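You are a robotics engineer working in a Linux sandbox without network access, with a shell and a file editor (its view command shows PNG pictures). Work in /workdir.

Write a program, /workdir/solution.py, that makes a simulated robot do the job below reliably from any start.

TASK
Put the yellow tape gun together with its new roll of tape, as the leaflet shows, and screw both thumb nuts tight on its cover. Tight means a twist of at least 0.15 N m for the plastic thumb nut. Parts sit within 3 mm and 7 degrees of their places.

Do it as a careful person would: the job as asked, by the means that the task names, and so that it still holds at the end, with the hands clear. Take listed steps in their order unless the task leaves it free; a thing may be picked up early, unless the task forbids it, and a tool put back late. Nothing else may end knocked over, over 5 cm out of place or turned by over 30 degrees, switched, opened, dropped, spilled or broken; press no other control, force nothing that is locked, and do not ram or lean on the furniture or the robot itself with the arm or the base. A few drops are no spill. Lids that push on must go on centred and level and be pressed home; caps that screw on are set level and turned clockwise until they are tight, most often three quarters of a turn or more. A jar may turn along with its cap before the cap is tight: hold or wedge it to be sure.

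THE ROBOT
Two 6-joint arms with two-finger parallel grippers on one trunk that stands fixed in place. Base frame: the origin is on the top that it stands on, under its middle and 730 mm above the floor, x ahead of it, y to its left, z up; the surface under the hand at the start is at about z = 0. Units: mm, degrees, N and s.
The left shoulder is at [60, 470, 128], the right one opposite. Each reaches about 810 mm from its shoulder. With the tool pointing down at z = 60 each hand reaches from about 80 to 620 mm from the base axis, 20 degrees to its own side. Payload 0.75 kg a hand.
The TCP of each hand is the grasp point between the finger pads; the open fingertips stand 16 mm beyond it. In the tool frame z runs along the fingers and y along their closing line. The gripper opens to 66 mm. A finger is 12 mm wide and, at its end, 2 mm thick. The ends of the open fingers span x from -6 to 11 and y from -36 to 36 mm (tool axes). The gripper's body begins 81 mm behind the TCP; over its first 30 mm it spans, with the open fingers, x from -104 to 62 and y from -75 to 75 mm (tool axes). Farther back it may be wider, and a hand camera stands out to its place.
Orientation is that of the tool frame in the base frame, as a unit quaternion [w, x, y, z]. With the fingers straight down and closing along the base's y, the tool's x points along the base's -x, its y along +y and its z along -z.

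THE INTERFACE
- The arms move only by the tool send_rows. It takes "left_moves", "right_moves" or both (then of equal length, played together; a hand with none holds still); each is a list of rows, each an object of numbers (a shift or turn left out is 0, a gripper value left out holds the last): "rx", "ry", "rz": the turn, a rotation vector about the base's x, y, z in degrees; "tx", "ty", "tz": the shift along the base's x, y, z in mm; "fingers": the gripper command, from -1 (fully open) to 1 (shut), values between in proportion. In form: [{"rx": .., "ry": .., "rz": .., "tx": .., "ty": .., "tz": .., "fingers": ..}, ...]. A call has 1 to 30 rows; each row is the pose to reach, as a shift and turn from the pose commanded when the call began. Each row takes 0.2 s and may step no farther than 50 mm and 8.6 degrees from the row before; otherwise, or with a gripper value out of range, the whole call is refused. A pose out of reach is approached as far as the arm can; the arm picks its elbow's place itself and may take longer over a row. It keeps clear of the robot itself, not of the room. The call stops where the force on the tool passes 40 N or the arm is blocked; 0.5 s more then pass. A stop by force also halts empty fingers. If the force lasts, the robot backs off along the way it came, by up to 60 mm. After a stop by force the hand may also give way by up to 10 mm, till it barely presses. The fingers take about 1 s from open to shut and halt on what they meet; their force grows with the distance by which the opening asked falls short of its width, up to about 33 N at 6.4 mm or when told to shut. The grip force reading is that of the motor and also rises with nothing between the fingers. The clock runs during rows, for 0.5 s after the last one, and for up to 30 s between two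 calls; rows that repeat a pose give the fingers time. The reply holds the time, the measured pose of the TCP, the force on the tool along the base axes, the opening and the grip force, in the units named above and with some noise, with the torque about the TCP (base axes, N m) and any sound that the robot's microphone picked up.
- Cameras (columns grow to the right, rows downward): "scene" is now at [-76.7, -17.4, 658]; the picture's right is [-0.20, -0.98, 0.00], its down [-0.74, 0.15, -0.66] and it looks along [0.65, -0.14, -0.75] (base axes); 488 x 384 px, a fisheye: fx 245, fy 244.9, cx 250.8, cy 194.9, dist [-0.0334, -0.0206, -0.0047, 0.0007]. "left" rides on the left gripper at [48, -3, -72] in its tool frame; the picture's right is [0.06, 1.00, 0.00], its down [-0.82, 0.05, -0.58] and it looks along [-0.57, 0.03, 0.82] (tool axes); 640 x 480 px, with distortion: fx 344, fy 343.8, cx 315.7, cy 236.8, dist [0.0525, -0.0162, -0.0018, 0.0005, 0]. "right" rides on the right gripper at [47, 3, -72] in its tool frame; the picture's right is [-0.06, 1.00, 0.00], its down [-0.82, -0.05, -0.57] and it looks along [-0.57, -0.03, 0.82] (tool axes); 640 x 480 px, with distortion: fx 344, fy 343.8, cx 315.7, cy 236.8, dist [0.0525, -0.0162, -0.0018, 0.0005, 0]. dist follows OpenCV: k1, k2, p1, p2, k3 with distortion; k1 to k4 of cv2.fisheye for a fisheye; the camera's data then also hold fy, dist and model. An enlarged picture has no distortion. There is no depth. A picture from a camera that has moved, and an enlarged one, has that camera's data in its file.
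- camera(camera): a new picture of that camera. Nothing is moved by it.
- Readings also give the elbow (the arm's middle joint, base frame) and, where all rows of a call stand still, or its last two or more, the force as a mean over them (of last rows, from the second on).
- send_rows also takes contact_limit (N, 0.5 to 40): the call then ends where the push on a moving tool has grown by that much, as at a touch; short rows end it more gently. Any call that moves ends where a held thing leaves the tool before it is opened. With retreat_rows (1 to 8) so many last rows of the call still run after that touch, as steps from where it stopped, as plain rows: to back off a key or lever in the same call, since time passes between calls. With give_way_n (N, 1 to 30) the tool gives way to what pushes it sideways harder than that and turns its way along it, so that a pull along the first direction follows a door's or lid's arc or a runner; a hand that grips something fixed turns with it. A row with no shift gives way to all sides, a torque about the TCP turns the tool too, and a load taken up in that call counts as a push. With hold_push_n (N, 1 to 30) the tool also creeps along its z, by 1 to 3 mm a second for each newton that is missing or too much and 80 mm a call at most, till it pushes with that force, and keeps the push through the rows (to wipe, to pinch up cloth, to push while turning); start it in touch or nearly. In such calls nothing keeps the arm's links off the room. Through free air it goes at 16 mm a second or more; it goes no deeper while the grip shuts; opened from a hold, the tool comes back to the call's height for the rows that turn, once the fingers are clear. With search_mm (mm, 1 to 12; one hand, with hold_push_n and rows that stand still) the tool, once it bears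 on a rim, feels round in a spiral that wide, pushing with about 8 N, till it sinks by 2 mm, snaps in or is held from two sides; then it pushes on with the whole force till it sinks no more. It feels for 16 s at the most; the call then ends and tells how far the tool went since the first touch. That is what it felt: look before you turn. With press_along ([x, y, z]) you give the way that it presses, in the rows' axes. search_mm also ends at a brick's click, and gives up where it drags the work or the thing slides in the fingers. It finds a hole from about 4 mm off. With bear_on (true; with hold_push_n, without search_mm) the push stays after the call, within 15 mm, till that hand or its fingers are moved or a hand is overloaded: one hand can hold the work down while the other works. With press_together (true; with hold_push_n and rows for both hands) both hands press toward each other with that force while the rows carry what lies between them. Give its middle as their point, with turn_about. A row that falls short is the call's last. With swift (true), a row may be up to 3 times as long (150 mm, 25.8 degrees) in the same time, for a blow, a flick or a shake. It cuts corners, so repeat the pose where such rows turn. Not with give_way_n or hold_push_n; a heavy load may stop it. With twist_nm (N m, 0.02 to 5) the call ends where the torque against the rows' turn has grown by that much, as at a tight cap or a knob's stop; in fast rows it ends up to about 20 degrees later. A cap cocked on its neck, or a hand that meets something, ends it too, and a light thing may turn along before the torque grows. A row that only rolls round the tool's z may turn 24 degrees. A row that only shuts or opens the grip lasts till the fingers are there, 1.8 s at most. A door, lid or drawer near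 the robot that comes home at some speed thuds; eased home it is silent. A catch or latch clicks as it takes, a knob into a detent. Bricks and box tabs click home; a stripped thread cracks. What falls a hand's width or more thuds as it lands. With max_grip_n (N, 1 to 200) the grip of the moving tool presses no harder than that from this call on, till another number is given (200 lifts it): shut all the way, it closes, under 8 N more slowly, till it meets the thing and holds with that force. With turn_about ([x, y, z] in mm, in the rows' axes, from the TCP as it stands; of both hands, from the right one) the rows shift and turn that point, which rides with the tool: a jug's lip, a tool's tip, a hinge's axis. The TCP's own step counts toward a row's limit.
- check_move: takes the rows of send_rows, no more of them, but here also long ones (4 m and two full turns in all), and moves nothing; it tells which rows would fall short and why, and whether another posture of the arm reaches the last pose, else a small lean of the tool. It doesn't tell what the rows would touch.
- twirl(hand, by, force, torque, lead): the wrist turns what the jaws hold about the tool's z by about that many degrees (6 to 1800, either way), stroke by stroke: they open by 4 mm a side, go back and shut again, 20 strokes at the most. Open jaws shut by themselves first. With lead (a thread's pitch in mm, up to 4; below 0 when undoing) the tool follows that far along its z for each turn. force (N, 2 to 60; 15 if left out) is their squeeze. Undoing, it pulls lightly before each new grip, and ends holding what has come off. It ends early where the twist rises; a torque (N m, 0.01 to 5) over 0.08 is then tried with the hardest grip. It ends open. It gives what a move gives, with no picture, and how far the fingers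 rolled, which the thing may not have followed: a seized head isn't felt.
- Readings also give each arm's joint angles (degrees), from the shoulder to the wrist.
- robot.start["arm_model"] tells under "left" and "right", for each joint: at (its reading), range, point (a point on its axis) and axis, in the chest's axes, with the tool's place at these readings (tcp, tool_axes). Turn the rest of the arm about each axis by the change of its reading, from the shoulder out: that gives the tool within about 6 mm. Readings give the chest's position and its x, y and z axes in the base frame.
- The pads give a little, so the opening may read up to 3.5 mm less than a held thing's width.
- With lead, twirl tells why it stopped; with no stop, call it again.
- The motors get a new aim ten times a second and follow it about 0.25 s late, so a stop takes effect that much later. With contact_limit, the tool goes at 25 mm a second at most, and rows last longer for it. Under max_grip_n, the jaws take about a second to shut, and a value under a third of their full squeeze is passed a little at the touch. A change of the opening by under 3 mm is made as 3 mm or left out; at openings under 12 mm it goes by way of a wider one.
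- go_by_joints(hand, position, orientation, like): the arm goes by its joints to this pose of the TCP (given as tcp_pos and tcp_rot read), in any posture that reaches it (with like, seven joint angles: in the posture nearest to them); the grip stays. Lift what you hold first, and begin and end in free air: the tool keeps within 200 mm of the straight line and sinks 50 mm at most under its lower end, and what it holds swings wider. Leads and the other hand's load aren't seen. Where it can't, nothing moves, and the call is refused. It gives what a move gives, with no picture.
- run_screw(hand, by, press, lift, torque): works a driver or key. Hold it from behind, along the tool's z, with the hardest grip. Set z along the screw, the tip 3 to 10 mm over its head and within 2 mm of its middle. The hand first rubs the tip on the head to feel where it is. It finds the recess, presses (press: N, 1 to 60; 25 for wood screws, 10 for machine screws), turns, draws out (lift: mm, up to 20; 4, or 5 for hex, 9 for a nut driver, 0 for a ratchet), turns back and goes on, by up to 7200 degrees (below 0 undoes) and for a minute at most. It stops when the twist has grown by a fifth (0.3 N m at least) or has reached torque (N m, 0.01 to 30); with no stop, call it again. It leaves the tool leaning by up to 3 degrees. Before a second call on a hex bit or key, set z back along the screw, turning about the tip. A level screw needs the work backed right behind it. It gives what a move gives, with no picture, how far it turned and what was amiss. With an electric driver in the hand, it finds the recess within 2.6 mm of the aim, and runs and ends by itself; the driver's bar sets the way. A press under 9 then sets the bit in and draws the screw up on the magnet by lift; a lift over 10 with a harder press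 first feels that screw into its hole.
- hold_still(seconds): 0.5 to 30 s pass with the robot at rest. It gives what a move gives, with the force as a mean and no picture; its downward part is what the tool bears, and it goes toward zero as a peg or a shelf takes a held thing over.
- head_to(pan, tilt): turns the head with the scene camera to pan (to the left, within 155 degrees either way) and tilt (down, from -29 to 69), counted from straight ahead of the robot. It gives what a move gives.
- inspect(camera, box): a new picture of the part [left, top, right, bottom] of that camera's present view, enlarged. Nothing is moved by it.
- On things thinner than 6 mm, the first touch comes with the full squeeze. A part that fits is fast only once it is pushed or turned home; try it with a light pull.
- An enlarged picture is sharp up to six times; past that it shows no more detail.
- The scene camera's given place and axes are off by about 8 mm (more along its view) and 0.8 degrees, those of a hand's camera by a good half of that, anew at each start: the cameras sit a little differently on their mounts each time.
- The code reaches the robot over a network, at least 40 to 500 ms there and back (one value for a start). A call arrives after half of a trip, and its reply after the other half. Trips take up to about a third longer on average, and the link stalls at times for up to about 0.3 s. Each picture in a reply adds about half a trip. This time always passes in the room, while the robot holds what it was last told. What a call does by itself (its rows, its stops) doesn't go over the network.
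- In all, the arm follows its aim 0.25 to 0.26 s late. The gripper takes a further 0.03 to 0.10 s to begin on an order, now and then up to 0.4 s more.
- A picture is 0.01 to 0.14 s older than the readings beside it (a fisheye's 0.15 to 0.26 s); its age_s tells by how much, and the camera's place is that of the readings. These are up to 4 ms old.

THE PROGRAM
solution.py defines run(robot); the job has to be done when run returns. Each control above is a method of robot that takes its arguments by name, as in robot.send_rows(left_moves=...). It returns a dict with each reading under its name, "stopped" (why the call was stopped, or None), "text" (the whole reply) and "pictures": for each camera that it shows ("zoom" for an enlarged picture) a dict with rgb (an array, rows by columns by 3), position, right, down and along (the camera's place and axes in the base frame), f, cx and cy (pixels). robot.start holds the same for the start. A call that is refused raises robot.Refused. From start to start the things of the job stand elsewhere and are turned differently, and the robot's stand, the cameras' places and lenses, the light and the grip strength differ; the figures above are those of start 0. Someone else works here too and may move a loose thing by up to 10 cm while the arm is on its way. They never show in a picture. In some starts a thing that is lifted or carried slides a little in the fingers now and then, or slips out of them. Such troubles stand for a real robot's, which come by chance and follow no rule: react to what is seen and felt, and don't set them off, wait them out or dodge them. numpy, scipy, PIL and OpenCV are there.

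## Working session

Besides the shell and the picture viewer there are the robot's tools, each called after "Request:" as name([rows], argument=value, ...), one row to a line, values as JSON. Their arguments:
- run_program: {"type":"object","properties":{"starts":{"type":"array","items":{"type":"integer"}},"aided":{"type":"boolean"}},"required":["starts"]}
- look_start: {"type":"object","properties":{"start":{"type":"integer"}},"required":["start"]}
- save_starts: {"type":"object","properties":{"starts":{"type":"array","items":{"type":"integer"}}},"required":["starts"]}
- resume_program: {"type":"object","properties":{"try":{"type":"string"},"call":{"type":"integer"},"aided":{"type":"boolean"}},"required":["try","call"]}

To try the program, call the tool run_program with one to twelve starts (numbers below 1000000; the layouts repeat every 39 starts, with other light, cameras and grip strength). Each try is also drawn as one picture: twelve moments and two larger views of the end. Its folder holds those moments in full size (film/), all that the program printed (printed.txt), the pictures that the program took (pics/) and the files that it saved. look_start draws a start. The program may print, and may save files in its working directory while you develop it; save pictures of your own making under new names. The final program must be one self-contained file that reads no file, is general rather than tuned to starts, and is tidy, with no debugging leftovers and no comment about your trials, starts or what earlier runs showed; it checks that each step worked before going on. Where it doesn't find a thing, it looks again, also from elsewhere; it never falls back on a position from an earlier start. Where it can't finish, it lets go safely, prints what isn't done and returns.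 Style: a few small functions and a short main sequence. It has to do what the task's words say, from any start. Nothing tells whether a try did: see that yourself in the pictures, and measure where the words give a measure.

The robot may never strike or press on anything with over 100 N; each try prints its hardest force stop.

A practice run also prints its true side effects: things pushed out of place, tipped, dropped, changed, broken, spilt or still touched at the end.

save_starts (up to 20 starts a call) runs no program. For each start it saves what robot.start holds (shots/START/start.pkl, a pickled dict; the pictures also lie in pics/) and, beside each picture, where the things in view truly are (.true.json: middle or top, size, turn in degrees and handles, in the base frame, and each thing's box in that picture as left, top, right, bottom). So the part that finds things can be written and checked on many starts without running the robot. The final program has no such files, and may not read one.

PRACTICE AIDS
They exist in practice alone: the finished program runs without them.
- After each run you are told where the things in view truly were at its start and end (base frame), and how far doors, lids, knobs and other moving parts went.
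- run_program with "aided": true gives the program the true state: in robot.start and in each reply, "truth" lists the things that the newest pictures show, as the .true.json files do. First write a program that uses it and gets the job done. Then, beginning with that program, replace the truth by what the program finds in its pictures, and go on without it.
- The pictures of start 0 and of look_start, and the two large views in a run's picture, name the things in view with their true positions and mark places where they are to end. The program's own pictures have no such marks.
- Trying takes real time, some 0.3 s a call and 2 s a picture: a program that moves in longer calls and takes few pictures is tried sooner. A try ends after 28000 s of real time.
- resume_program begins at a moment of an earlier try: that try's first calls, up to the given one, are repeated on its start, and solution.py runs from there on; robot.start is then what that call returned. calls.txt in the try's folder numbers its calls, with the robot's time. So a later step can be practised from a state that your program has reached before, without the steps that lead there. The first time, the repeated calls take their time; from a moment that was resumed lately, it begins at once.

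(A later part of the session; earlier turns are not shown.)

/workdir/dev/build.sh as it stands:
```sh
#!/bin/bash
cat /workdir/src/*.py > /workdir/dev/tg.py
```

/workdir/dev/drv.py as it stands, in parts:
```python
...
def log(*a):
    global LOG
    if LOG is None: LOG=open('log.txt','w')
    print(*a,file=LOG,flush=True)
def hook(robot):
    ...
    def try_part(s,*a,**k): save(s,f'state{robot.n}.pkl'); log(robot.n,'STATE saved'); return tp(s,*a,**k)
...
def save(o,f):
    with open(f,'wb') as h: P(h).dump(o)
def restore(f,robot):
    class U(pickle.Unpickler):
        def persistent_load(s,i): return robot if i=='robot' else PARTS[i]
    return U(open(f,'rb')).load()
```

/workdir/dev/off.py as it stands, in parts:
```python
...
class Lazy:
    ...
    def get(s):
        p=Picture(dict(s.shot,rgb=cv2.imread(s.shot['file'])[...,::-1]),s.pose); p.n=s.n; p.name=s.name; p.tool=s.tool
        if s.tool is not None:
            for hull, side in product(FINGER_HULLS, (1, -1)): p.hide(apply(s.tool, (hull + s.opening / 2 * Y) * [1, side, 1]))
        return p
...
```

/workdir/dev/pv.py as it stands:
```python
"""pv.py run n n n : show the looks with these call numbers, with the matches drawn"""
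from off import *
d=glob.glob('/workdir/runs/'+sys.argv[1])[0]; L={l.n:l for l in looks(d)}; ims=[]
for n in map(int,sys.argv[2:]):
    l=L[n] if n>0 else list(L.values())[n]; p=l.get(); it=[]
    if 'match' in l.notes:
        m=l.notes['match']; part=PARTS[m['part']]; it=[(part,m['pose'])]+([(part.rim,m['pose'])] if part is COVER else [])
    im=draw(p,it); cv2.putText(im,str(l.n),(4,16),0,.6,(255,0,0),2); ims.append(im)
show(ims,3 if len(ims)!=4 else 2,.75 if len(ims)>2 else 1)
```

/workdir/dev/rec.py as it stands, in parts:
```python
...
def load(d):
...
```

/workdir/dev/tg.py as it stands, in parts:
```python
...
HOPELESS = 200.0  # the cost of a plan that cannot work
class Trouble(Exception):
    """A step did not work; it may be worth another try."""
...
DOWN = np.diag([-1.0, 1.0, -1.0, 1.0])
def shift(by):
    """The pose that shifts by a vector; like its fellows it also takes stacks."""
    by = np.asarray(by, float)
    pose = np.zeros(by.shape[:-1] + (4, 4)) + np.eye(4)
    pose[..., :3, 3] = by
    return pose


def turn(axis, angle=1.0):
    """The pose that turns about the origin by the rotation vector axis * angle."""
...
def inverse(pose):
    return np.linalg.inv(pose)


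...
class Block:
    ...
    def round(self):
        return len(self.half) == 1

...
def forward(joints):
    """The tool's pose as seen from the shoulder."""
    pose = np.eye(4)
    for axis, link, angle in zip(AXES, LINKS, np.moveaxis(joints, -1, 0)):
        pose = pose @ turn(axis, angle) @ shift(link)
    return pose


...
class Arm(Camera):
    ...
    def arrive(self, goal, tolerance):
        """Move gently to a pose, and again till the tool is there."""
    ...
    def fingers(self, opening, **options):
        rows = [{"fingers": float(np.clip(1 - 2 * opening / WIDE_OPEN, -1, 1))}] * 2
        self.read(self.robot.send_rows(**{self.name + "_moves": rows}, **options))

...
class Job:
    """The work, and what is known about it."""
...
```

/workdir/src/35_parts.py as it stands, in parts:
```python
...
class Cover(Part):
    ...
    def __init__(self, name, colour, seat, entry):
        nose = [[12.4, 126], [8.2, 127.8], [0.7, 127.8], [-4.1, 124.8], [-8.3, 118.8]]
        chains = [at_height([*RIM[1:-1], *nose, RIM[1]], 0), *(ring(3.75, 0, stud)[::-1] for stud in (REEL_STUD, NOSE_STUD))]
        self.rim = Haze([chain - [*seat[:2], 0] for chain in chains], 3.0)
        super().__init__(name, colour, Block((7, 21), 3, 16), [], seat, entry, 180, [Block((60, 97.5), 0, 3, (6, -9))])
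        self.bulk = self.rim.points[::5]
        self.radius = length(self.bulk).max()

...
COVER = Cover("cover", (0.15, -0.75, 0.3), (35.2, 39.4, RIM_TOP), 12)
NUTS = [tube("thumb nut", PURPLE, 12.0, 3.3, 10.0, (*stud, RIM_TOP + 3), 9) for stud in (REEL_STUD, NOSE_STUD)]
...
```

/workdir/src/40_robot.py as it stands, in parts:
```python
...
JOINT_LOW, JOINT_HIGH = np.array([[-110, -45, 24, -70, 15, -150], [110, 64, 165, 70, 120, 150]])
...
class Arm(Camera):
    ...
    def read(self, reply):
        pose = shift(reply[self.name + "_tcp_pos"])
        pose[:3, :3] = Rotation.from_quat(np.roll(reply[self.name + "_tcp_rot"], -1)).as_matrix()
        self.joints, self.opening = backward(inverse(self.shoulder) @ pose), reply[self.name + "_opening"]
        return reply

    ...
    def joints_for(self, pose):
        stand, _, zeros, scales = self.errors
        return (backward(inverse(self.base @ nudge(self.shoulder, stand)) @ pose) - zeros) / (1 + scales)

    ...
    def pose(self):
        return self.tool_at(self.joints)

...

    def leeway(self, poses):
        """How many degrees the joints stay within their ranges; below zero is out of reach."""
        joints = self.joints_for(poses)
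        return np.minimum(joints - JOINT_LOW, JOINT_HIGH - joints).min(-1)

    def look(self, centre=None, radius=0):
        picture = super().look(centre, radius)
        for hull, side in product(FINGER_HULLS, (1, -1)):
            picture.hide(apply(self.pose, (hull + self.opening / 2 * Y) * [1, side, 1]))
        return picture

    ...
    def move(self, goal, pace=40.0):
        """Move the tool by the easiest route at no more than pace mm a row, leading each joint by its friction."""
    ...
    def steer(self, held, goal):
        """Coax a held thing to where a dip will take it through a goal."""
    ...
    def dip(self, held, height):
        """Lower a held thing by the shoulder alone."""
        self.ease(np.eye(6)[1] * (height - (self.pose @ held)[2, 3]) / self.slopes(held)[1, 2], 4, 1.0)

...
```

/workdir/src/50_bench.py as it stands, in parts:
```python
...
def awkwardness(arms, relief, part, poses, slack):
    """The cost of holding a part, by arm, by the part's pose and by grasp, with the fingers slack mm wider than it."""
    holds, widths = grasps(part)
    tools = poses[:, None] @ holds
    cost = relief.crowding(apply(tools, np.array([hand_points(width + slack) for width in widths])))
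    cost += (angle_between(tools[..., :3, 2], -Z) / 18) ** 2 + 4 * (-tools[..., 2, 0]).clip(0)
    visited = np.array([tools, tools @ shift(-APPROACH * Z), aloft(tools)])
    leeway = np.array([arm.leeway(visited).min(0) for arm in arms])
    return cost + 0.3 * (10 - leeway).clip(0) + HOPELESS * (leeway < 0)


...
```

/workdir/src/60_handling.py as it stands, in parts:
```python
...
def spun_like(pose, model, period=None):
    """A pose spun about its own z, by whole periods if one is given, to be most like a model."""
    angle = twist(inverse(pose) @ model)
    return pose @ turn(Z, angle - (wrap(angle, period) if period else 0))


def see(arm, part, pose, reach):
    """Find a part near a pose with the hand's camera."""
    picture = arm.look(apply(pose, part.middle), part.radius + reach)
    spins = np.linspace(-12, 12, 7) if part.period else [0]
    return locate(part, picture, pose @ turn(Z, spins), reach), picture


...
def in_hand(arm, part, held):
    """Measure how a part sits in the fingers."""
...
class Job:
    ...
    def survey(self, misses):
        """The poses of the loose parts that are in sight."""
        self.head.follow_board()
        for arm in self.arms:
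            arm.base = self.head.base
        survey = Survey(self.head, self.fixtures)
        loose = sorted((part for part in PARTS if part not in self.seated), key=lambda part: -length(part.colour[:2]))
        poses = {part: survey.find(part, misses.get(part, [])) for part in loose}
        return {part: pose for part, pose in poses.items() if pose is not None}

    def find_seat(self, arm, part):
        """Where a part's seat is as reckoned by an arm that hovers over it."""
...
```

View /workdir/dev/v.png

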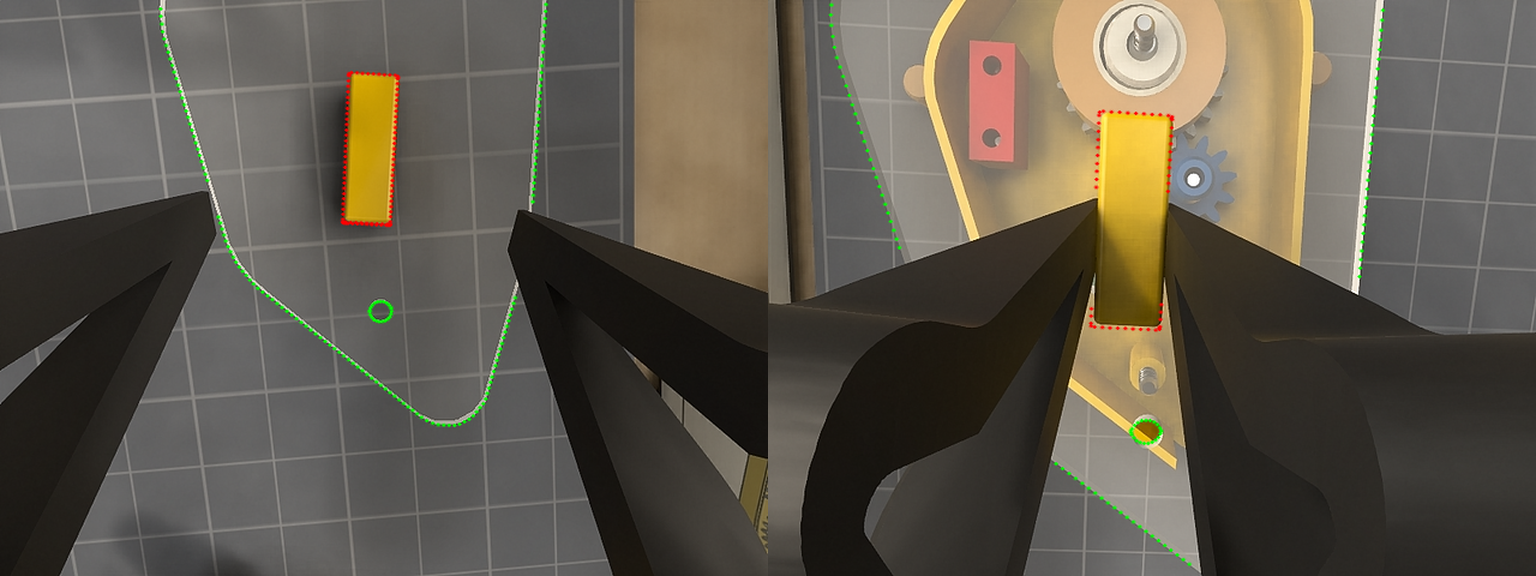

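```bash
cd /workdir; sed -i 's/ring(3.75, 0, stud)/ring(3.45, 0, stud)/' src/35_parts.py; python3 - <<'E'
s=open('src/40_robot.py').read()
a=s.index('    def leeway'); b=s.index('    def look(')
s=s[:a]+'''    def strain(self, poses):
        """The cost of reaching tool poses; it rises toward the joints' limits and as the elbow straightens."""
        joints = self.joints_for(poses)
        leeway = np.minimum(joints - JOINT_LOW, JOINT_HIGH - joints).min(-1)
        return 0.3 * (10 - leeway).clip(0) + ((58 - joints[..., 2]).clip(0) / 10) ** 2 + HOPELESS * (leeway < 0)

'''+s[b:]
open('src/40_robot.py','w').write(s)
s=open('src/50_bench.py').read()
s=s.replace('''    leeway = np.array([arm.leeway(visited).min(0) for arm in arms])
    return cost + 0.3 * (10 - leeway).clip(0) + HOPELESS * (leeway < 0)
''','''    return cost + np.array([arm.strain(visited).max(0) for arm in arms])
''')
open('src/50_bench.py','w').write(s)
E
bash dev/build.sh; sed -n '353,357p' runs/016_start9/calls.txt | cut -c1-100
cat > solution.py <<'E'
import sys; sys.path.insert(0,'/workdir/dev')
from drv import *
import traceback
def run(robot):
    robot=hook(robot); robot.n=355
    try:
        job=restore('../016_start9/state355.pkl',robot)
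        job.try_part(COVER,[],0)
        def fit_in(plan,part,held):
            arm=plan.arm
            arm.move(shift((70 - plan.target[2, 3]) * Z) @ plan.target @ plan.grasp, 25)
            seat = job.find_seat(arm, part)
            held = tg.in_hand(arm, part, held)
            mouth = shift(part.entry * Z) @ spun_like(seat, arm.pose @ held, part.period)
            arm.move(shift(4 * Z) @ mouth @ inverse(held), 12)
            arm.steer(held, mouth); arm.dip(held, mouth[2, 3] - 6)
            save((job,arm,held,seat),f'nut{robot.n}.pkl')
            tg.in_hand(arm, part, held); job.head.look(seat[:3,3],40)
            for by in (360,720,1800,1800):
                r=arm.read(robot.twirl(hand=arm.name,by=by,lead=1.0,torque=0.25)); log(robot.n,r['text'],(arm.pose@held)[:3,3],arm.joints)
                see(arm,part,arm.pose@held,10); job.head.look(seat[:3,3],40)
            raise Trouble()
        job.fit_in=fit_in
        job.try_part(NUTS[0],[],0);job.try_part(NUTS[0],[],0)
    except Exception: log(traceback.format_exc())
E
python3 - <<'E'
s=open('/workdir/src/60_handling.py').read()
s=s.replace('''        return {part: pose for part, pose in poses.items() if pose is not None}
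''','''        nuts = [nut for nut in NUTS if nut in poses]
        poses.update(zip(nuts, sorted(map(poses.get, nuts), key=lambda pose: np.inf if pose is None else pose[1, 3])))
        return {part: pose for part, pose in poses.items() if pose is not None}
''')
open('/workdir/src/60_handling.py','w').write(s)
E
bash dev/build.sh
```

```text
353 564.4 s inspect
354 567.0 s send_rows
355 569.3 s go_by_joints
356 569.7 s inspect
357 570.0 s inspect
```

Request:
resume_program(try="016_start9", call=355)

```text
start 9: the program ran to its end; ended at 637 s after 38 calls; force stops 0; side effects: none; picture: runs/017_start9/film.png
truly, at the start (base frame, mm): large reel gear middle [265.0, -155.0, 22.0], turned -90.0 degrees; idler gear middle [198.0, -70.0, 22.0], turned 16.0 degrees; small winding gear middle [377.0, -436.0, 22.0], turned -16.0 degrees; adhesive tape roll middle [455.0, -515.0, 17.0], turned -40.0 degrees; take-up spool middle [448.0, -397.0, 18.0], turned 76.0 degrees; nose roller middle [152.0, -225.0, 10.0], turned 27.0 degrees; reel guard middle [160.0, 135.0, 9.0], turned 134.0 degrees; tape gun cover middle [407.0, 156.0, 19.0], turned 83.0 degrees; plastic thumb nut middle [250.0, -28.0, 16.0], turned -102.0 degrees; plastic thumb nut middle [270.0, 235.0, 16.0], turned -132.0 degrees; wooden stamp middle [290.0, 620.0, 11.0], turned -82.0 degrees; box leaflet middle [518.0, 780.0, 133.0], turned -90.0 degrees; tape gun body middle [386.0, -142.0, 30.0], turned -90.0 degrees; grey project board middle [345.0, -130.0, 13.0], turned -90.0 degrees
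truly, at the end (base frame, mm): large reel gear middle [380.0, -144.0, 26.0], turned -98.0 degrees; idler gear middle [362.0, -105.0, 26.0], turned -138.0 degrees; small winding gear middle [384.0, -82.0, 26.0], turned 10.0 degrees; adhesive tape roll middle [381.0, -144.0, 27.0], turned -60.0 degrees; take-up spool middle [385.0, -81.0, 28.0], turned 5.0 degrees; guide roller middle [344.0, -66.0, 25.0], turned 22.0 degrees; nose roller middle [345.0, -8.0, 25.0], turned 70.0 degrees; reel guard middle [427.0, -126.0, 23.0], turned 90.0 degrees; tape gun cover middle [385.0, -100.0, 45.0], turned -90.0 degrees; plastic thumb nut middle [250.0, -28.0, 16.0], turned -102.0 degrees; plastic thumb nut middle [270.0, 235.0, 16.0], turned -132.0 degrees; wooden stamp middle [290.0, 620.0, 11.0], turned -82.0 degrees; white tray middle [230.0, -730.0, 14.0], turned -90.0 degrees; tape gun body middle [385.0, -141.0, 30.0], turned -90.0 degrees; box leaflet middle [518.0, 780.0, 133.0], turned -90.0 degrees; grey project board middle [345.0, -130.0, 13.0], turned -90.0 degrees
```

```bash
cd /workdir; d=$(ls -d runs/017*); echo $d; ls $d; grep -v -E ' (settle|learn|fingers) ' $d/log.txt | grep -v -E '^(left|chest|head)' | cut -c1-420 | tail -n 110
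```

```text
runs/017_start9
calls.txt
film
film.png
log.pkl
log.txt
pics
printed.txt
solution.py
state355.pkl
state393.pkl
355 STATE saved
358 follow_board [-344.34  128.5     0.  ] [-434.55  119.77  640.94] [0.1s]
362 locate cover [ 65.49 275.49  12.48] tilt 0.2 share 0.93 276 from guess  [0.2s]
363 locate thumb nut [-76.24 363.91  13.22] tilt 0.5 share 0.85 91 from guess [-0.24 -0.09 -1.78 -0.47  0.17 -3.79] [0.0s]
364 locate thumb nut [-96.19 102.25  13.17] tilt 1.1 share 0.84 90 from guess [-0.19  0.25 -1.83  0.51  0.92  1.06] [0.0s]
364 plan_move ===== cover left final True w 14 target [34.62 40.13 37.06] q take [-51.  46.  61.  19.  93.  42.] q put [ -55.   47.   53.  -19.   57. -139.] pitch 28.0 [0.1s]
366 left move [ 66. 267. 105.] err [-0.81 -0.79  1.71 -0.04 -0.02 -0.15] dq [-0.14 -0.11 -0.15  0.02  0.19  0.09]
367 left move [ 64. 246.  71.] err [-1.14 -1.22 -0.11 -0.3  -0.01  0.07] dq [-0.11 -0.13  0.17 -0.24 -0.22 -0.25]
369 locate cover [ 66.95 276.15  10.68] tilt 0.6 share 1.0 161 from guess [-0.68 -0.18 -0.27 -0.49 -0.36  0.  ] [0.1s]
371 left move [ 65. 259.  46.] err [-0.34  0.66 -4.61  0.16  0.27  0.16] dq [ 0.07  0.39  0.21 -0.15 -0.28 -0.16]
372 left move [ 66. 267.  31.] err [-0.32 -0.32 -1.97  0.14 -0.   -0.11] dq [-0.09  0.22  0.03  0.09 -0.12 -0.05]
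373 left move [ 66. 267.  31.] err [ 0.17 -0.11 -1.89 -0.26  0.08 -0.02] dq [ 0.08  0.03  0.23 -0.19 -0.45  0.01]
374 left move [ 66. 267.  31.] err [-0.03 -0.61 -1.08 -0.09  0.05  0.06] dq [-0.    0.16 -0.12 -0.11 -0.06 -0.06]
376 left move [ 66. 266.  75.] err [ 0.75 -1.45 -4.63  0.1   0.28 -0.02] dq [ 0.01  0.83 -0.62 -0.13  0.01  0.07]
377 left move [ 67. 265. 105.] err [-0.35 -0.38 -5.65  0.17  0.19 -0.05] dq [-0.04  0.39  0.42 -0.09 -0.52 -0.18]
380 left move [35. 50. 90.] err [0.08 1.3  0.11 0.21 0.1  0.1 ] dq [ 0.06 -0.14  0.17  0.08  0.17 -0.12]
381 find_seat [34.48 39.85 36.86] body [-0.74  0.34 -0.04  0.01  0.    0.13] [0.1s]
382 locate cover [34.51 40.83 71.23] tilt 0.4 share 0.94 94 from guess [ 0.01  0.05 -0.14  0.3  -0.22 -0.15] [0.1s]
382 in_hand cover [ 0.1   0.01 21.82] change [-0.01  0.01  0.08  0.18 -0.38  0.29] open 13.3 [0.1s]
383 left move [35. 50. 72.] err [-0.12  1.    0.34  0.36  0.04 -0.38] dq [ 0.05  0.09 -0.34  0.12  0.66  0.22]
385 steer left [ 0.37 -0.61  5.23  0.01 -0.44 -0.26] [0.0s]
386 dip at [33.89 40.56 41.93] wanted z 42.9 [0.0s]
387 left move [35. 50. 56.] err [-0.34 -0.86  1.46 -0.16 -0.24 -0.17] dq [-0.09 -0.1  -0.04  0.05 -0.1   0.12]
387 lower [-0.29 -0.92  0.99] [0.0s]
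389 left move [34. 49. 87.] err [ 0.89 -0.02  0.44 -0.14 -0.17  0.1 ] dq [ 0.04 -0.07  0.08  0.05 -0.23  0.01]
391 locate cover [33.99 39.22 36.23] tilt 0.8 share 0.86 163 from guess [-0.49 -0.63 -0.63  0.7   0.37  0.06] [0.1s]
392 left move [ 35.  50. 145.] err [-0.62  1.05  1.16  0.03 -0.05 -0.03] dq [-0.01 -0.43  0.56  0.04 -0.12  0.07]
Traceback (most recent call last):
  File "solution.py", line 24, in run
    job.try_part(NUTS[0],[],0);job.try_part(NUTS[0],[],0)
    ~~~~~~~~~~~~^^^^^^^^^^^^^^
  File "/workdir/dev/drv.py", line 45, in try_part
    def try_part(s,*a,**k): save(s,f'state{robot.n}.pkl'); log(robot.n,'STATE saved'); return tp(s,*a,**k)
                            ~~~~^^^^^^^^^^^^^^^^^^^^^^^^^
  File "/workdir/dev/drv.py", line 52, in save
    with open(f,'wb') as h: P(h).dump(o)
                            ~~~~~~~~~^^^
AttributeError: Can't get local object 'run.<locals>.fit_in'
```

```bash
cd /workdir; cat > solution.py <<'E'
import sys; sys.path.insert(0,'/workdir/dev')
from drv import *
import traceback
def run(robot):
    robot=hook(robot)
    try:
        job=Job(robot)
        for k in range(3):
            if COVER not in job.seated: job.try_part(COVER,[],0)
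        def fit_in(job,plan,part,held):
            arm=plan.arm
            arm.move(shift((70 - plan.target[2, 3]) * Z) @ plan.target @ plan.grasp, 25)
            seat = job.find_seat(arm, part)
            held = tg.in_hand(arm, part, held)
            mouth = shift(part.entry * Z) @ spun_like(seat, arm.pose @ held, part.period)
            arm.move(shift(4 * Z) @ mouth @ inverse(held), 12)
            arm.steer(held, mouth); arm.dip(held, mouth[2, 3] - 6)
            save((job,arm,held,seat),f'nut{robot.n}.pkl')
            tg.in_hand(arm, part, held); job.head.look(seat[:3,3],40)
            for by in (360,720,1800,1800):
                r=arm.read(robot.twirl(hand=arm.name,by=by,lead=1.0,torque=0.25)); log(robot.n,'TW',r['text'],(arm.pose@held)[:3,3],arm.joints)
                see(arm,part,arm.pose@held,10); job.head.look(seat[:3,3],40)
            raise Trouble()
        Job.fit_in=fit_in
        job.try_part(NUTS[0],[],0);job.try_part(NUTS[0],[],0)
    except Exception: log(traceback.format_exc())
E
```

```text
(no output)
```

Request:
run_program(starts=[9], aided=true)

```text
start 9: the program ran to its end; ended at 408 s after 148 calls; force stops 0; side effects: tg nut0 is still touched; picture: runs/018_start9/film.png
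truly, at the start (base frame, mm): large reel gear middle [265.0, -155.0, 22.0], turned -90.0 degrees; idler gear middle [198.0, -70.0, 22.0], turned 16.0 degrees; small winding gear middle [377.0, -436.0, 22.0], turned -16.0 degrees; adhesive tape roll middle [455.0, -515.0, 17.0], turned -40.0 degrees; take-up spool middle [448.0, -397.0, 18.0], turned 76.0 degrees; nose roller middle [152.0, -225.0, 10.0], turned 27.0 degrees; reel guard middle [160.0, 135.0, 9.0], turned 134.0 degrees; tape gun cover middle [407.0, 156.0, 19.0], turned 83.0 degrees; plastic thumb nut middle [250.0, -28.0, 16.0], turned -102.0 degrees; plastic thumb nut middle [270.0, 235.0, 16.0], turned -132.0 degrees; wooden stamp middle [290.0, 620.0, 11.0], turned -82.0 degrees; box leaflet middle [518.0, 780.0, 133.0], turned -90.0 degrees; tape gun body middle [386.0, -142.0, 30.0], turned -90.0 degrees; grey project board middle [345.0, -130.0, 13.0], turned -90.0 degrees
truly, at the end (base frame, mm): large reel gear middle [265.0, -155.0, 22.0], turned -90.0 degrees; idler gear middle [198.0, -70.0, 22.0], turned 16.0 degrees; small winding gear middle [377.0, -436.0, 22.0], turned -16.0 degrees; adhesive tape roll middle [455.0, -515.0, 17.0], turned -40.0 degrees; take-up spool middle [448.0, -397.0, 18.0], turned 76.0 degrees; guide roller middle [253.0, -393.0, 21.0], turned 136.0 degrees; nose roller middle [152.0, -225.0, 10.0], turned 27.0 degrees; reel guard middle [160.0, 135.0, 9.0], turned 134.0 degrees; tape gun cover middle [387.0, -99.0, 45.0], turned -89.0 degrees; plastic thumb nut middle [381.0, -145.0, 50.0], turned 50.0 degrees; plastic thumb nut middle [270.0, 235.0, 16.0], turned -132.0 degrees; tape gun body middle [387.0, -142.0, 30.0], turned -90.0 degrees; grey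 project board middle [345.0, -130.0, 13.0], turned -90.0 degrees; tape gun leaflet middle [610.0, -130.0, 133.0], turned -90.0 degrees; wooden stamp middle [290.0, 620.0, 11.0], turned -82.0 degrees; box leaflet middle [518.0, 780.0, 133.0], turned -90.0 degrees
```

```bash
cd /workdir; d=$(ls -d runs/018*); sed -n '/===== thumb/,$p' $d/log.txt | grep -v -E ' (settle|learn) '  | grep -v -E '^(left|chest|head|right_(elbow|tcp_rot))' | cut -c1-520 | tail -n 90
```

```text
117 plan_move ===== thumb nut right final True w 24.0 target [ 35.11 -14.7   39.97] q take [66. 32. 83.  1. 67. 26.] q put [45. 25. 88.  1. 68.  5.] pitch 0.0 [0.3s]
118 right move [-95. 102. 105.] err [-1.18 -0.87 -0.8   0.04  0.24 -0.02] dq [-0.01 -0.18  0.46  0.24 -0.22 -0.04]
119 right move [-95. 102.  74.] err [-0.06 -0.96 -0.35  0.07 -0.09  0.01] dq [-0.02 -0.22  0.44 -0.06 -0.32 -0.01]
121 locate thumb nut [-94.57 102.31  10.83] tilt 1.1 share 0.9 94 from guess [ 0.33 -0.01 -0.15 -0.92 -0.68 -0.05] [0.0s]
122 fingers 36.0 36.0 [0.0s]
123 right move [-95. 102.  45.] err [-0.26 -0.58 -1.04 -0.19  0.1  -0.14] dq [-0.    0.1   0.05  0.01  0.07  0.13]
124 right move [-95. 102.  29.] err [ 0.26  0.74 -1.53 -0.14  0.01  0.07] dq [ 0.02  0.35 -0.29 -0.05  0.08 -0.02]
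125 right move [-95. 102.  29.] err [ 0.26  0.74 -1.12  0.01 -0.05  0.07] dq [ 0.03  0.21 -0.14 -0.05 -0.1  -0.02]
126 fingers 0 22.6 [0.0s]
127 right move [-94. 103.  73.] err [-0.07  1.03 -0.8  -0.06  0.04 -0.08] dq [ 0.05  0.28 -0.31  0.02  0.11  0.12]
128 right move [-94. 104. 105.] err [ 0.56  1.22 -1.61  0.05  0.11 -0.04] dq [-0.05  0.34 -0.25  0.13 -0.09 -0.05]
129 right move [ 35. -15.  88.] err [-1.73 -0.59 -1.77 -0.18  0.43 -0.11] dq [0.02 0.08 0.23 0.19 0.12 0.07]
130 find_seat [ 35.01 -14.6   39.88] body [-0.08 -0.05 -0.03 -0.    0.    0.03] [0.1s]
131 locate thumb nut [ 33.11 -15.76  69.55] tilt 0.4 share 0.93 69 from guess [ 0.14  0.04  0.09 -0.21 -0.32 -0.01] [0.0s]
131 in_hand thumb nut [ 0.59 -0.04 17.21] change [-0.13 -0.04 -0.07  0.17 -0.04 -0.01] open 22.6 [0.0s]
132 right move [ 35. -14.  70.] err [-0.24  0.52 -2.15 -0.37  0.16  0.22] dq [ 0.13  0.42 -0.25 -0.15  0.2  -0.03]
133 steer left [-0.    0.43  2.14 -0.26  0.2   0.07] [0.0s]
134 dip at [ 33.86 -15.3   41.97] wanted z 42.9 [0.0s]
135 locate thumb nut [ 36.25 -12.75  45.62] tilt 0.2 share 0.99 70 from guess [ 2.39  2.55  3.65  0.74 -1.13  0.01] [0.0s]
135 in_hand thumb nut [-2.81  0.08 13.47] change [-3.41  0.11 -3.74  0.28 -1.32 -0.  ] open 21.6 [0.0s]
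137 TW clock: 282.7
right_tcp_pos: [379.5, -143.9, 57.5]
right_force: [-1.7, 1.4, 3.7]
right_mean force: [-0.31, 4.11, 6.07]
right_torque: [-0.03, 0.01, 0.03]
right_opening: 65.7
right_grip_force: 0.1
right_joint angles: [44.3, 26.2, 0.0, 86.2, 3.2, 69.6, 175.0]
fingers rolled: 182.0
strokes: 4 [ 34.06 -10.13  40.35] [ 44.31  26.1   86.27   3.12  69.63 175.11]
138 locate thumb nut [ 35.99 -13.54  45.84] tilt 0.4 share 0.8 83 from guess [ 1.92 -3.41  5.49 -0.13 -1.94 -0.04] [0.0s]
140 TW clock: 353.1
right_tcp_pos: [381.5, -143.7, 57.8]
right_force: [2.2, 5.1, 5.4]
right_mean force: [1.56, 5.08, 5.99]
right_torque: [-0.12, 0.2, 0.06]
right_opening: 65.5
right_grip_force: 0.1
right_joint angles: [43.9, 27.3, 0.0, 84.3, 3.6, 71.7, 175.2]
fingers rolled: 3.0
strokes: 3 [ 35.72 -10.19  40.53] [ 43.94  27.19  84.45   3.58  71.66 175.28]
141 locate thumb nut [ 36.23 -14.05  45.51] tilt 0.5 share 0.8 83 from guess [ 0.51 -3.86  4.98  0.52 -3.18 -0.03] [0.0s]
143 TW clock: 380.6
right_tcp_pos: [382.9, -146.3, 59.6]
right_force: [-4.7, -1.6, -1.1]
right_torque: [0.07, -0.4, 0.02]
right_opening: 23.4
right_grip_force: 13.6
right_joint angles: [43.5, 27.2, 0.0, 84.0, 3.8, 72.4, 175.3]
fingers rolled: 14.0
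strokes: 3
stopped: the arm has no room for the strokes [ 36.98 -12.91  42.27] [ 43.46  27.23  84.04   3.87  72.55 175.31]
144 locate thumb nut [ 36.12 -14.58  45.23] tilt 0.3 share 0.93 74 from guess [-0.86 -1.67  2.96  0.37 -3.59 -0.01] [0.0s]
146 TW clock: 407.4
right_tcp_pos: [381.8, -147.7, 59.4]
right_force: [7.3, 8.1, 4.6]
right_torque: [-0.38, 0.07, 0.08]
right_opening: 23.4
right_grip_force: 13.7
right_joint angles: [43.0, 27.2, 0.0, 84.2, 4.8, 72.6, 175.4]
fingers rolled: 3.0
strokes: 3
stopped: the arm has no room for the strokes [ 35.64 -14.27  41.99] [ 43.06  27.12  84.33   4.75  72.7  175.39]
147 locate thumb nut [ 35.73 -14.89  45.09] tilt 0.1 share 0.94 74 from guess [ 0.09 -0.62  3.1  -0.2  -4.53 -0.02] [0.0s]
Traceback (most recent call last):
  File "solution.py", line 25, in run
    job.try_part(NUTS[0],[],0);job.try_part(NUTS[0],[],0)
    ~~~~~~~~~~~~^^^^^^^^^^^^^^
  File "/workdir/dev/drv.py", line 45, in try_part
    def try_part(s,*a,**k): save(s,f'state{robot.n}.pkl'); log(robot.n,'STATE saved'); return tp(s,*a,**k)
                                                                                              ~~^^^^^^^^^^
  File "/workdir/dev/tg.py", line 1139, in try_part
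    self.fit_in(plan, part, held)
    ~~~~~~~~~~~^^^^^^^^^^^^^^^^^^
  File "solution.py", line 23, in fit_in
    raise Trouble()
tg.Trouble
```

```bash
cd /workdir; python3 dev/pv.py 018_start9 130 131 135 138 139 147; cat > dev/q.py <<'E'
from off import *
for e in load('runs/018_start9'):
    if e[1]=='note' or e[0]<124: continue
    r=e[3]; print(e[0],e[1],r.get('right_force'),r.get('right_torque'),r.get('right_grip_force'),[{k:v for k,v in t.items() if k not in('name','box','size')} for t in r.get('truth') or [] if 'nut' in t['name']][:1])
E
python3 dev/q.py | cut -c1-220
```

```text
124 send_rows [-0.2, -2.1, -2.5] [0.37, -0.08, -0.02] 0.0 [{'centre': [250.0, -28.0, 16.0], 'yaw': -102.0, 'tilt': 0, 'foot_top_z': [11.0, 21.0]}]
125 send_rows [0.2, -2.4, -3.6] [0.2, -0.02, -0.07] 0.0 [{'centre': [250.0, -28.0, 16.0], 'yaw': -102.0, 'tilt': 0, 'foot_top_z': [11.0, 21.0]}]
126 send_rows [3.7, 6.7, -0.4] [-0.29, 0.16, 0.01] 16.3 [{'centre': [250.0, -28.0, 16.0], 'yaw': -102.0, 'tilt': 0, 'foot_top_z': [11.0, 21.0]}]
127 send_rows [2.9, 8.5, 2.0] [-0.26, 0.14, -0.02] 16.5 [{'centre': [250.0, -27.0, 60.0], 'yaw': -102.0, 'tilt': 0, 'foot_top_z': [55.0, 65.0]}]
128 send_rows [-0.7, -0.8, -1.6] [0.3, -0.07, -0.01] 16.5 [{'centre': [250.0, -26.0, 91.0], 'yaw': -102.0, 'tilt': 0, 'foot_top_z': [86.0, 96.0]}]
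129 send_rows [-6.3, -5.8, -4.2] [0.22, -0.28, 0.0] 16.5 [{'centre': [378.0, -146.0, 75.0], 'yaw': -103.0, 'tilt': 0, 'foot_top_z': [69.0, 80.0]}]
130 inspect None None None [{'centre': [378.0, -146.0, 75.0], 'yaw': -103.0, 'tilt': 0, 'foot_top_z': [70.0, 80.0]}]
131 inspect None None None [{'centre': [378.0, -146.0, 75.0], 'yaw': -103.0, 'tilt': 0, 'foot_top_z': [70.0, 80.0]}]
132 send_rows [-3.7, -3.5, -4.2] [0.23, -0.21, -0.02] 16.3 [{'centre': [379.0, -144.0, 56.0], 'yaw': -102.0, 'tilt': 0, 'foot_top_z': [51.0, 61.0]}]
133 send_rows [1.5, 1.5, 0.6] [-0.11, 0.09, -0.04] 16.2 [{'centre': [380.0, -145.0, 56.0], 'yaw': -102.0, 'tilt': 0, 'foot_top_z': [51.0, 61.0]}]
134 send_rows [1.6, -0.5, 0.0] [-0.13, 0.24, 0.01] 16.2 [{'centre': [381.0, -143.0, 51.0], 'yaw': -109.0, 'tilt': 0, 'foot_top_z': [46.0, 56.0]}]
135 inspect None None None [{'centre': [381.0, -143.0, 51.0], 'yaw': -109.0, 'tilt': 0, 'foot_top_z': [46.0, 56.0]}]
136 inspect None None None [{'centre': [381.0, -143.0, 51.0], 'yaw': -109.0, 'tilt': 0, 'foot_top_z': [46.0, 56.0]}]
137 twirl [-1.7, 1.4, 3.7] [-0.03, 0.01, 0.03] 0.1 [{'centre': [381.0, -144.0, 50.0], 'yaw': 71.0, 'tilt': 0, 'foot_top_z': [45.0, 55.0]}]
138 inspect None None None [{'centre': [381.0, -144.0, 50.0], 'yaw': 71.0, 'tilt': 0, 'foot_top_z': [45.0, 55.0]}]
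139 inspect None None None [{'centre': [381.0, -144.0, 50.0], 'yaw': 71.0, 'tilt': 0, 'foot_top_z': [45.0, 55.0]}]
140 twirl [2.2, 5.1, 5.4] [-0.12, 0.2, 0.06] 0.1 [{'centre': [381.0, -144.0, 50.0], 'yaw': 71.0, 'tilt': 0, 'foot_top_z': [45.0, 55.0]}]
141 inspect None None None [{'centre': [381.0, -144.0, 50.0], 'yaw': 71.0, 'tilt': 0, 'foot_top_z': [45.0, 55.0]}]
142 inspect None None None [{'centre': [381.0, -144.0, 50.0], 'yaw': 71.0, 'tilt': 0, 'foot_top_z': [45.0, 55.0]}]
143 twirl [-4.7, -1.6, -1.1] [0.07, -0.4, 0.02] 13.6 [{'centre': [381.0, -145.0, 50.0], 'yaw': 51.0, 'tilt': 0, 'foot_top_z': [45.0, 56.0]}]
144 inspect None None None [{'centre': [381.0, -145.0, 51.0], 'yaw': 51.0, 'tilt': 0, 'foot_top_z': [45.0, 56.0]}]
145 inspect None None None [{'centre': [381.0, -145.0, 51.0], 'yaw': 51.0, 'tilt': 0, 'foot_top_z': [46.0, 56.0]}]
146 twirl [7.3, 8.1, 4.6] [-0.38, 0.07, 0.08] 13.7 [{'centre': [381.0, -145.0, 50.0], 'yaw': 50.0, 'tilt': 0, 'foot_top_z': [45.0, 55.0]}]
147 inspect None None None [{'centre': [381.0, -145.0, 50.0], 'yaw': 50.0, 'tilt': 0, 'foot_top_z': [45.0, 55.0]}]
148 inspect None None None [{'centre': [381.0, -145.0, 50.0], 'yaw': 50.0, 'tilt': 0, 'foot_top_z': [45.0, 55.0]}]
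```

View /workdir/dev/v.png

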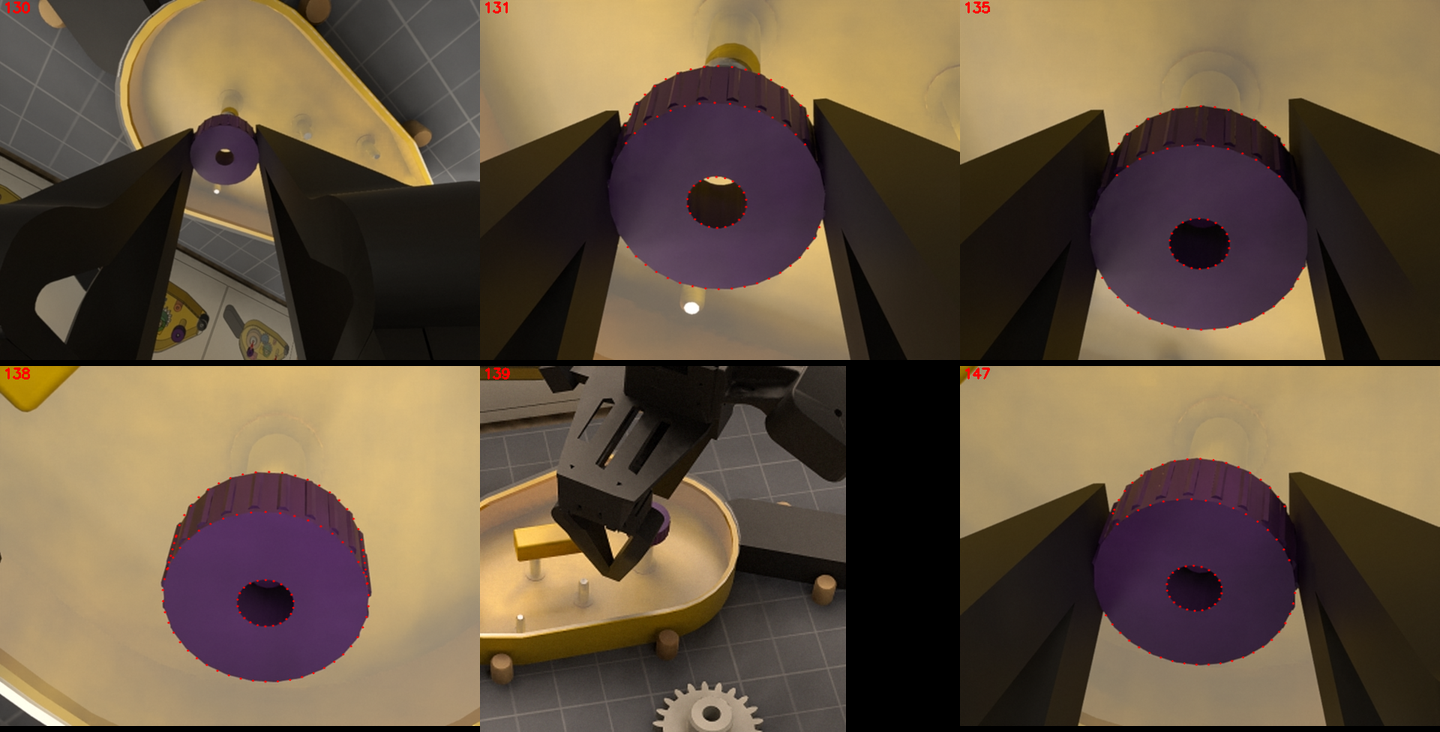

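```bash
cd /workdir; cat > solution.py <<'E'
import sys; sys.path.insert(0,'/workdir/dev')
from drv import *
import traceback
def run(robot):
    robot=hook(robot); robot.n=134
    try:
        job,arm,held,seat=restore('../018_start9/nut134.pkl',robot); part=NUTS[0]
        def rep(r,w): log(robot.n,'R',w,'J5',arm.joints[5].round(1),'tq',r['right_torque'][2],'F',r['right_force'],'grip',r['right_grip_force'],r['right_opening'],arm.pose[:3,3],r['stopped'],r.get('sound'),[(t['yaw'],t['foot_top_z']) for t in r['truth'] if 'nut' in t['name']][:1])
        def roll(by,step,**o):
            n=int(abs(by)/step)+1; ax=arm.commanded[:3,2]; q=arm.joints[5]
            rows=[dict(zip(('rx','ry','rz'),(ax*a).tolist())) for a in np.linspace(0,by,n+1)[1:]]
            r=arm.read(robot.send_rows(right_moves=rows,**o)); arm.commanded=arm.commanded@turn(Z,by); rep(r,f'roll {by:.0f}')
            if r['stopped']: log(r['text']); arm.commanded=arm.shoulder@forward(arm.joints)
            return r
        arm.fingers(32); arm.move(shift(8*Z)@arm.pose,6); z=45.6
        for k in range(11):
            roll(-135-arm.joints[5],23)
            m,p=see(arm,part,shift([*seat[:2,3],z]),8); c=m.pose[:3,3]; z=c[2]
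            arm.arrive(shift(c+19*Z)@spun_like(DOWN,arm.pose),1.2)
            save((job,arm,held,seat,z),f'nut{robot.n}.pkl')
            rep(arm.read(robot.send_rows(right_moves=[{'fingers':1}]*2,max_grip_n=14)),'shut')
            r=roll(270,20,twist_nm=0.2)
            if r['stopped']: break
            arm.fingers(32)
        see(arm,part,shift([*seat[:2,3],z]),8)
    except Exception: log(traceback.format_exc())
E
```

```text
(no output)
```

Request:
resume_program(try="018_start9", call=134, aided=true)

```text
start 9: the program ran to its end; ended at 340 s after 62 calls; force stops 0; side effects: tg nut0 is still touched; picture: runs/019_start9/film.png
truly, at the start (base frame, mm): large reel gear middle [265.0, -155.0, 22.0], turned -90.0 degrees; idler gear middle [198.0, -70.0, 22.0], turned 16.0 degrees; small winding gear middle [377.0, -436.0, 22.0], turned -16.0 degrees; adhesive tape roll middle [455.0, -515.0, 17.0], turned -40.0 degrees; take-up spool middle [448.0, -397.0, 18.0], turned 76.0 degrees; nose roller middle [152.0, -225.0, 10.0], turned 27.0 degrees; reel guard middle [160.0, 135.0, 9.0], turned 134.0 degrees; tape gun cover middle [407.0, 156.0, 19.0], turned 83.0 degrees; plastic thumb nut middle [250.0, -28.0, 16.0], turned -102.0 degrees; plastic thumb nut middle [270.0, 235.0, 16.0], turned -132.0 degrees; wooden stamp middle [290.0, 620.0, 11.0], turned -82.0 degrees; box leaflet middle [518.0, 780.0, 133.0], turned -90.0 degrees; tape gun body middle [386.0, -142.0, 30.0], turned -90.0 degrees; grey project board middle [345.0, -130.0, 13.0], turned -90.0 degrees
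truly, at the end (base frame, mm): large reel gear middle [269.0, -151.0, 22.0], turned -90.0 degrees; idler gear middle [202.0, -66.0, 22.0], turned 16.0 degrees; small winding gear middle [381.0, -431.0, 22.0], turned -16.0 degrees; adhesive tape roll middle [459.0, -510.0, 17.0], turned -40.0 degrees; take-up spool middle [452.0, -392.0, 18.0], turned 76.0 degrees; nose roller middle [152.0, -225.0, 10.0], turned 27.0 degrees; reel guard middle [160.0, 135.0, 9.0], turned 134.0 degrees; tape gun cover middle [390.0, -93.0, 45.0], turned -90.0 degrees; plastic thumb nut middle [385.0, -138.0, 45.0], turned -111.0 degrees; plastic thumb nut middle [273.0, 240.0, 16.0], turned -131.0 degrees; tape gun body middle [391.0, -135.0, 30.0], turned -89.0 degrees; grey project board middle [349.0, -124.0, 13.0], turned -90.0 degrees; tape gun leaflet middle [610.0, -130.0, 133.0], turned -90.0 degrees; wooden stamp middle [290.0, 620.0, 11.0], turned -82.0 degrees; box leaflet middle [518.0, 780.0, 133.0], turned -90.0 degrees
```

```bash
cd /workdir; d=$(ls -d runs/019*); cat $d/log.txt | grep -v -E ' (settle|learn|fingers|move) '  | grep -v -E '^(left|chest|head|right_(elbow|tcp_rot))' | sed 's/from guess.*//' | cut -c1-320 | tail -n 90
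```

```text
137 R roll -140 J5 -134.8 tq -0.03 F [3.3, 2.9, 0.1] grip 0.0 31.6 [ 35.12 -14.13  66.46] None None [(-109.0, [46.0, 56.0])]
138 locate thumb nut [ 36.06 -13.07  46.07] tilt 0.5 share 0.78 82 
140 R shut J5 -134.8 tq 0.0 F [0.7, 0.8, 0.2] grip 12.4 21.8 [ 36.16 -12.94  64.78] None None [(-109.0, [46.0, 56.0])]
141 R roll 270 J5 134.8 tq 0.01 F [-2.9, -2.8, -1.0] grip 12.7 21.8 [ 35.67 -13.26  64.96] None None [(-19.0, [46.0, 56.0])]
143 R roll -270 J5 -134.3 tq 0.0 F [-2.2, -2.9, -2.2] grip 0.1 31.6 [ 35.86 -12.65  65.37] None None [(-19.0, [45.0, 55.0])]
144 locate thumb nut [ 35.31 -13.44  45.38] tilt 0.8 share 0.8 83 
149 R shut J5 -134.3 tq 0.03 F [-0.4, -0.7, 0.1] grip 11.9 21.6 [ 36.76 -12.44  66.09] None None [(-18.0, [45.0, 55.0])]
150 R roll 270 J5 134.9 tq 0.02 F [0.1, -0.4, 0.2] grip 12.3 21.6 [ 35.07 -13.06  65.56] None None [(73.0, [45.0, 55.0])]
152 R roll -271 J5 -134.3 tq -0.02 F [-5.1, -4.0, -1.1] grip 0.0 31.6 [ 35.46 -12.96  65.67] None None [(73.0, [44.0, 54.0])]
153 locate thumb nut [ 35.45 -14.92  44.76] tilt 0.6 share 0.8 84 
155 R shut J5 -134.5 tq -0.01 F [1.5, 1.6, -0.3] grip 13.1 21.6 [ 35.96 -14.25  63.56] None None [(73.0, [44.0, 55.0])]
156 R roll 270 J5 134.8 tq 0.02 F [1.3, 1.5, -0.1] grip 13.3 21.6 [ 35.17 -14.77  63.44] None None [(163.0, [45.0, 55.0])]
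158 R roll -270 J5 -133.9 tq -0.01 F [-0.2, -0.9, -1.7] grip 0.0 31.6 [ 35.76 -14.26  63.86] None None [(163.0, [44.0, 54.0])]
159 locate thumb nut [ 35.4  -15.29  43.96] tilt 0.7 share 0.81 84 
164 R shut J5 -133.9 tq -0.04 F [-0.2, -0.1, 0.1] grip 12.0 21.8 [ 36.26 -15.15  63.17] None None [(163.0, [44.0, 54.0])]
165 R roll 270 J5 135.5 tq 0.04 F [1.1, 1.1, -0.2] grip 12.9 21.8 [ 34.67 -14.67  63.34] None None [(-106.0, [44.0, 54.0])]
167 R roll -271 J5 -134.2 tq 0.01 F [2.0, 3.6, 0.5] grip 0.1 31.6 [ 35.97 -15.25  63.17] None None [(-107.0, [43.0, 53.0])]
168 locate thumb nut [ 34.75 -15.23  42.95] tilt 0.6 share 0.84 87 
170 R shut J5 -134.1 tq 0.01 F [-3.0, -3.0, 0.4] grip 12.3 21.8 [ 34.67 -15.04  61.66] None None [(-106.0, [43.0, 53.0])]
171 R roll 270 J5 135.3 tq 0.0 F [4.6, 2.6, 0.8] grip 12.7 21.8 [ 35.66 -14.94  61.56] None None [(-16.0, [43.0, 53.0])]
173 R roll -271 J5 -134.4 tq -0.04 F [0.6, 1.3, -1.5] grip 0.1 31.6 [ 35.25 -14.55  61.65] None None [(-16.0, [42.0, 52.0])]
174 locate thumb nut [ 35.84 -15.12  42.42] tilt 0.5 share 0.81 84 
176 R shut J5 -134.2 tq 0.04 F [-4.2, -3.9, 0.4] grip 12.9 21.6 [ 36.76 -14.94  61.86] None None [(-16.0, [42.0, 52.0])]
177 R roll 270 J5 134.7 tq 0.03 F [1.0, 3.5, 0.6] grip 13.0 21.6 [ 35.05 -13.95  61.45] None None [(74.0, [42.0, 52.0])]
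179 R roll -270 J5 -134.0 tq -0.02 F [-3.7, -4.3, -2.6] grip 0.0 31.6 [ 35.96 -14.85  61.55] None None [(74.0, [42.0, 52.0])]
180 locate thumb nut [ 35.53 -15.34  41.61] tilt 0.7 share 0.85 88 
182 R shut J5 -134.1 tq 0.0 F [2.0, 0.8, 0.1] grip 13.2 21.8 [ 36.05 -15.24  61.06] None None [(74.0, [42.0, 52.0])]
183 R roll 270 J5 135.5 tq 0.04 F [1.1, 1.0, -0.3] grip 13.2 21.8 [ 35.35 -14.54  60.85] None None [(164.0, [41.0, 52.0])]
185 R roll -271 J5 -134.2 tq -0.03 F [-1.6, -0.5, -2.7] grip 0.1 31.6 [ 35.35 -15.15  60.95] None None [(164.0, [41.0, 51.0])]
186 locate thumb nut [ 35.38 -15.39  40.84] tilt 0.5 share 0.84 87 
188 R shut J5 -134.2 tq 0.02 F [3.9, 4.2, 0.5] grip 13.0 21.8 [ 35.44 -15.24  59.05] None None [(164.0, [41.0, 51.0])]
189 R roll 270 J5 134.8 tq 0.19 F [0.5, 1.7, 0.0] grip 12.9 21.8 [ 35.75 -15.43  59.26] None None [(-105.0, [41.0, 51.0])]
191 R roll -271 J5 -134.7 tq 0.02 F [-4.9, -5.0, -2.4] grip 0.1 31.6 [ 35.35 -15.54  59.65] None None [(-105.0, [40.0, 50.0])]
192 locate thumb nut [ 35.72 -15.23  40.09] tilt 0.5 share 0.8 83 
194 R shut J5 -134.7 tq 0.0 F [-1.9, -3.2, -0.4] grip 11.8 21.8 [ 36.15 -15.13  59.15] None None [(-105.0, [40.0, 50.0])]
195 R roll 270 J5 -9.1 tq 0.02 F [-5.4, -4.9, -0.9] grip 21.9 0.0 [ 34.24 -21.7   59.58] stopped in row 7 (right hand): the held thing left the tool; the commanded pose is now the measured one None [(-111.0, [40.0, 50.0])]
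clock: 339.8
right_tcp_pos: [379.3, -154.9, 59.4]
right_force: [-5.4, -4.9, -0.9]
right_torque: [0.18, -0.3, 0.02]
right_opening: 0.0
right_grip_force: 21.9
right_joint angles: [44.2, 25.1, 0.0, 87.7, 0.9, 70.0, -9.1]
right joints allow a turn about the tool's z of: [180.0, -160.0]
stopped in row 7 (right hand): the held thing left the tool; the commanded pose is now the measured one
196 locate thumb nut [38.11 -9.74 43.94] tilt 1.3 share 0.67 8 
```

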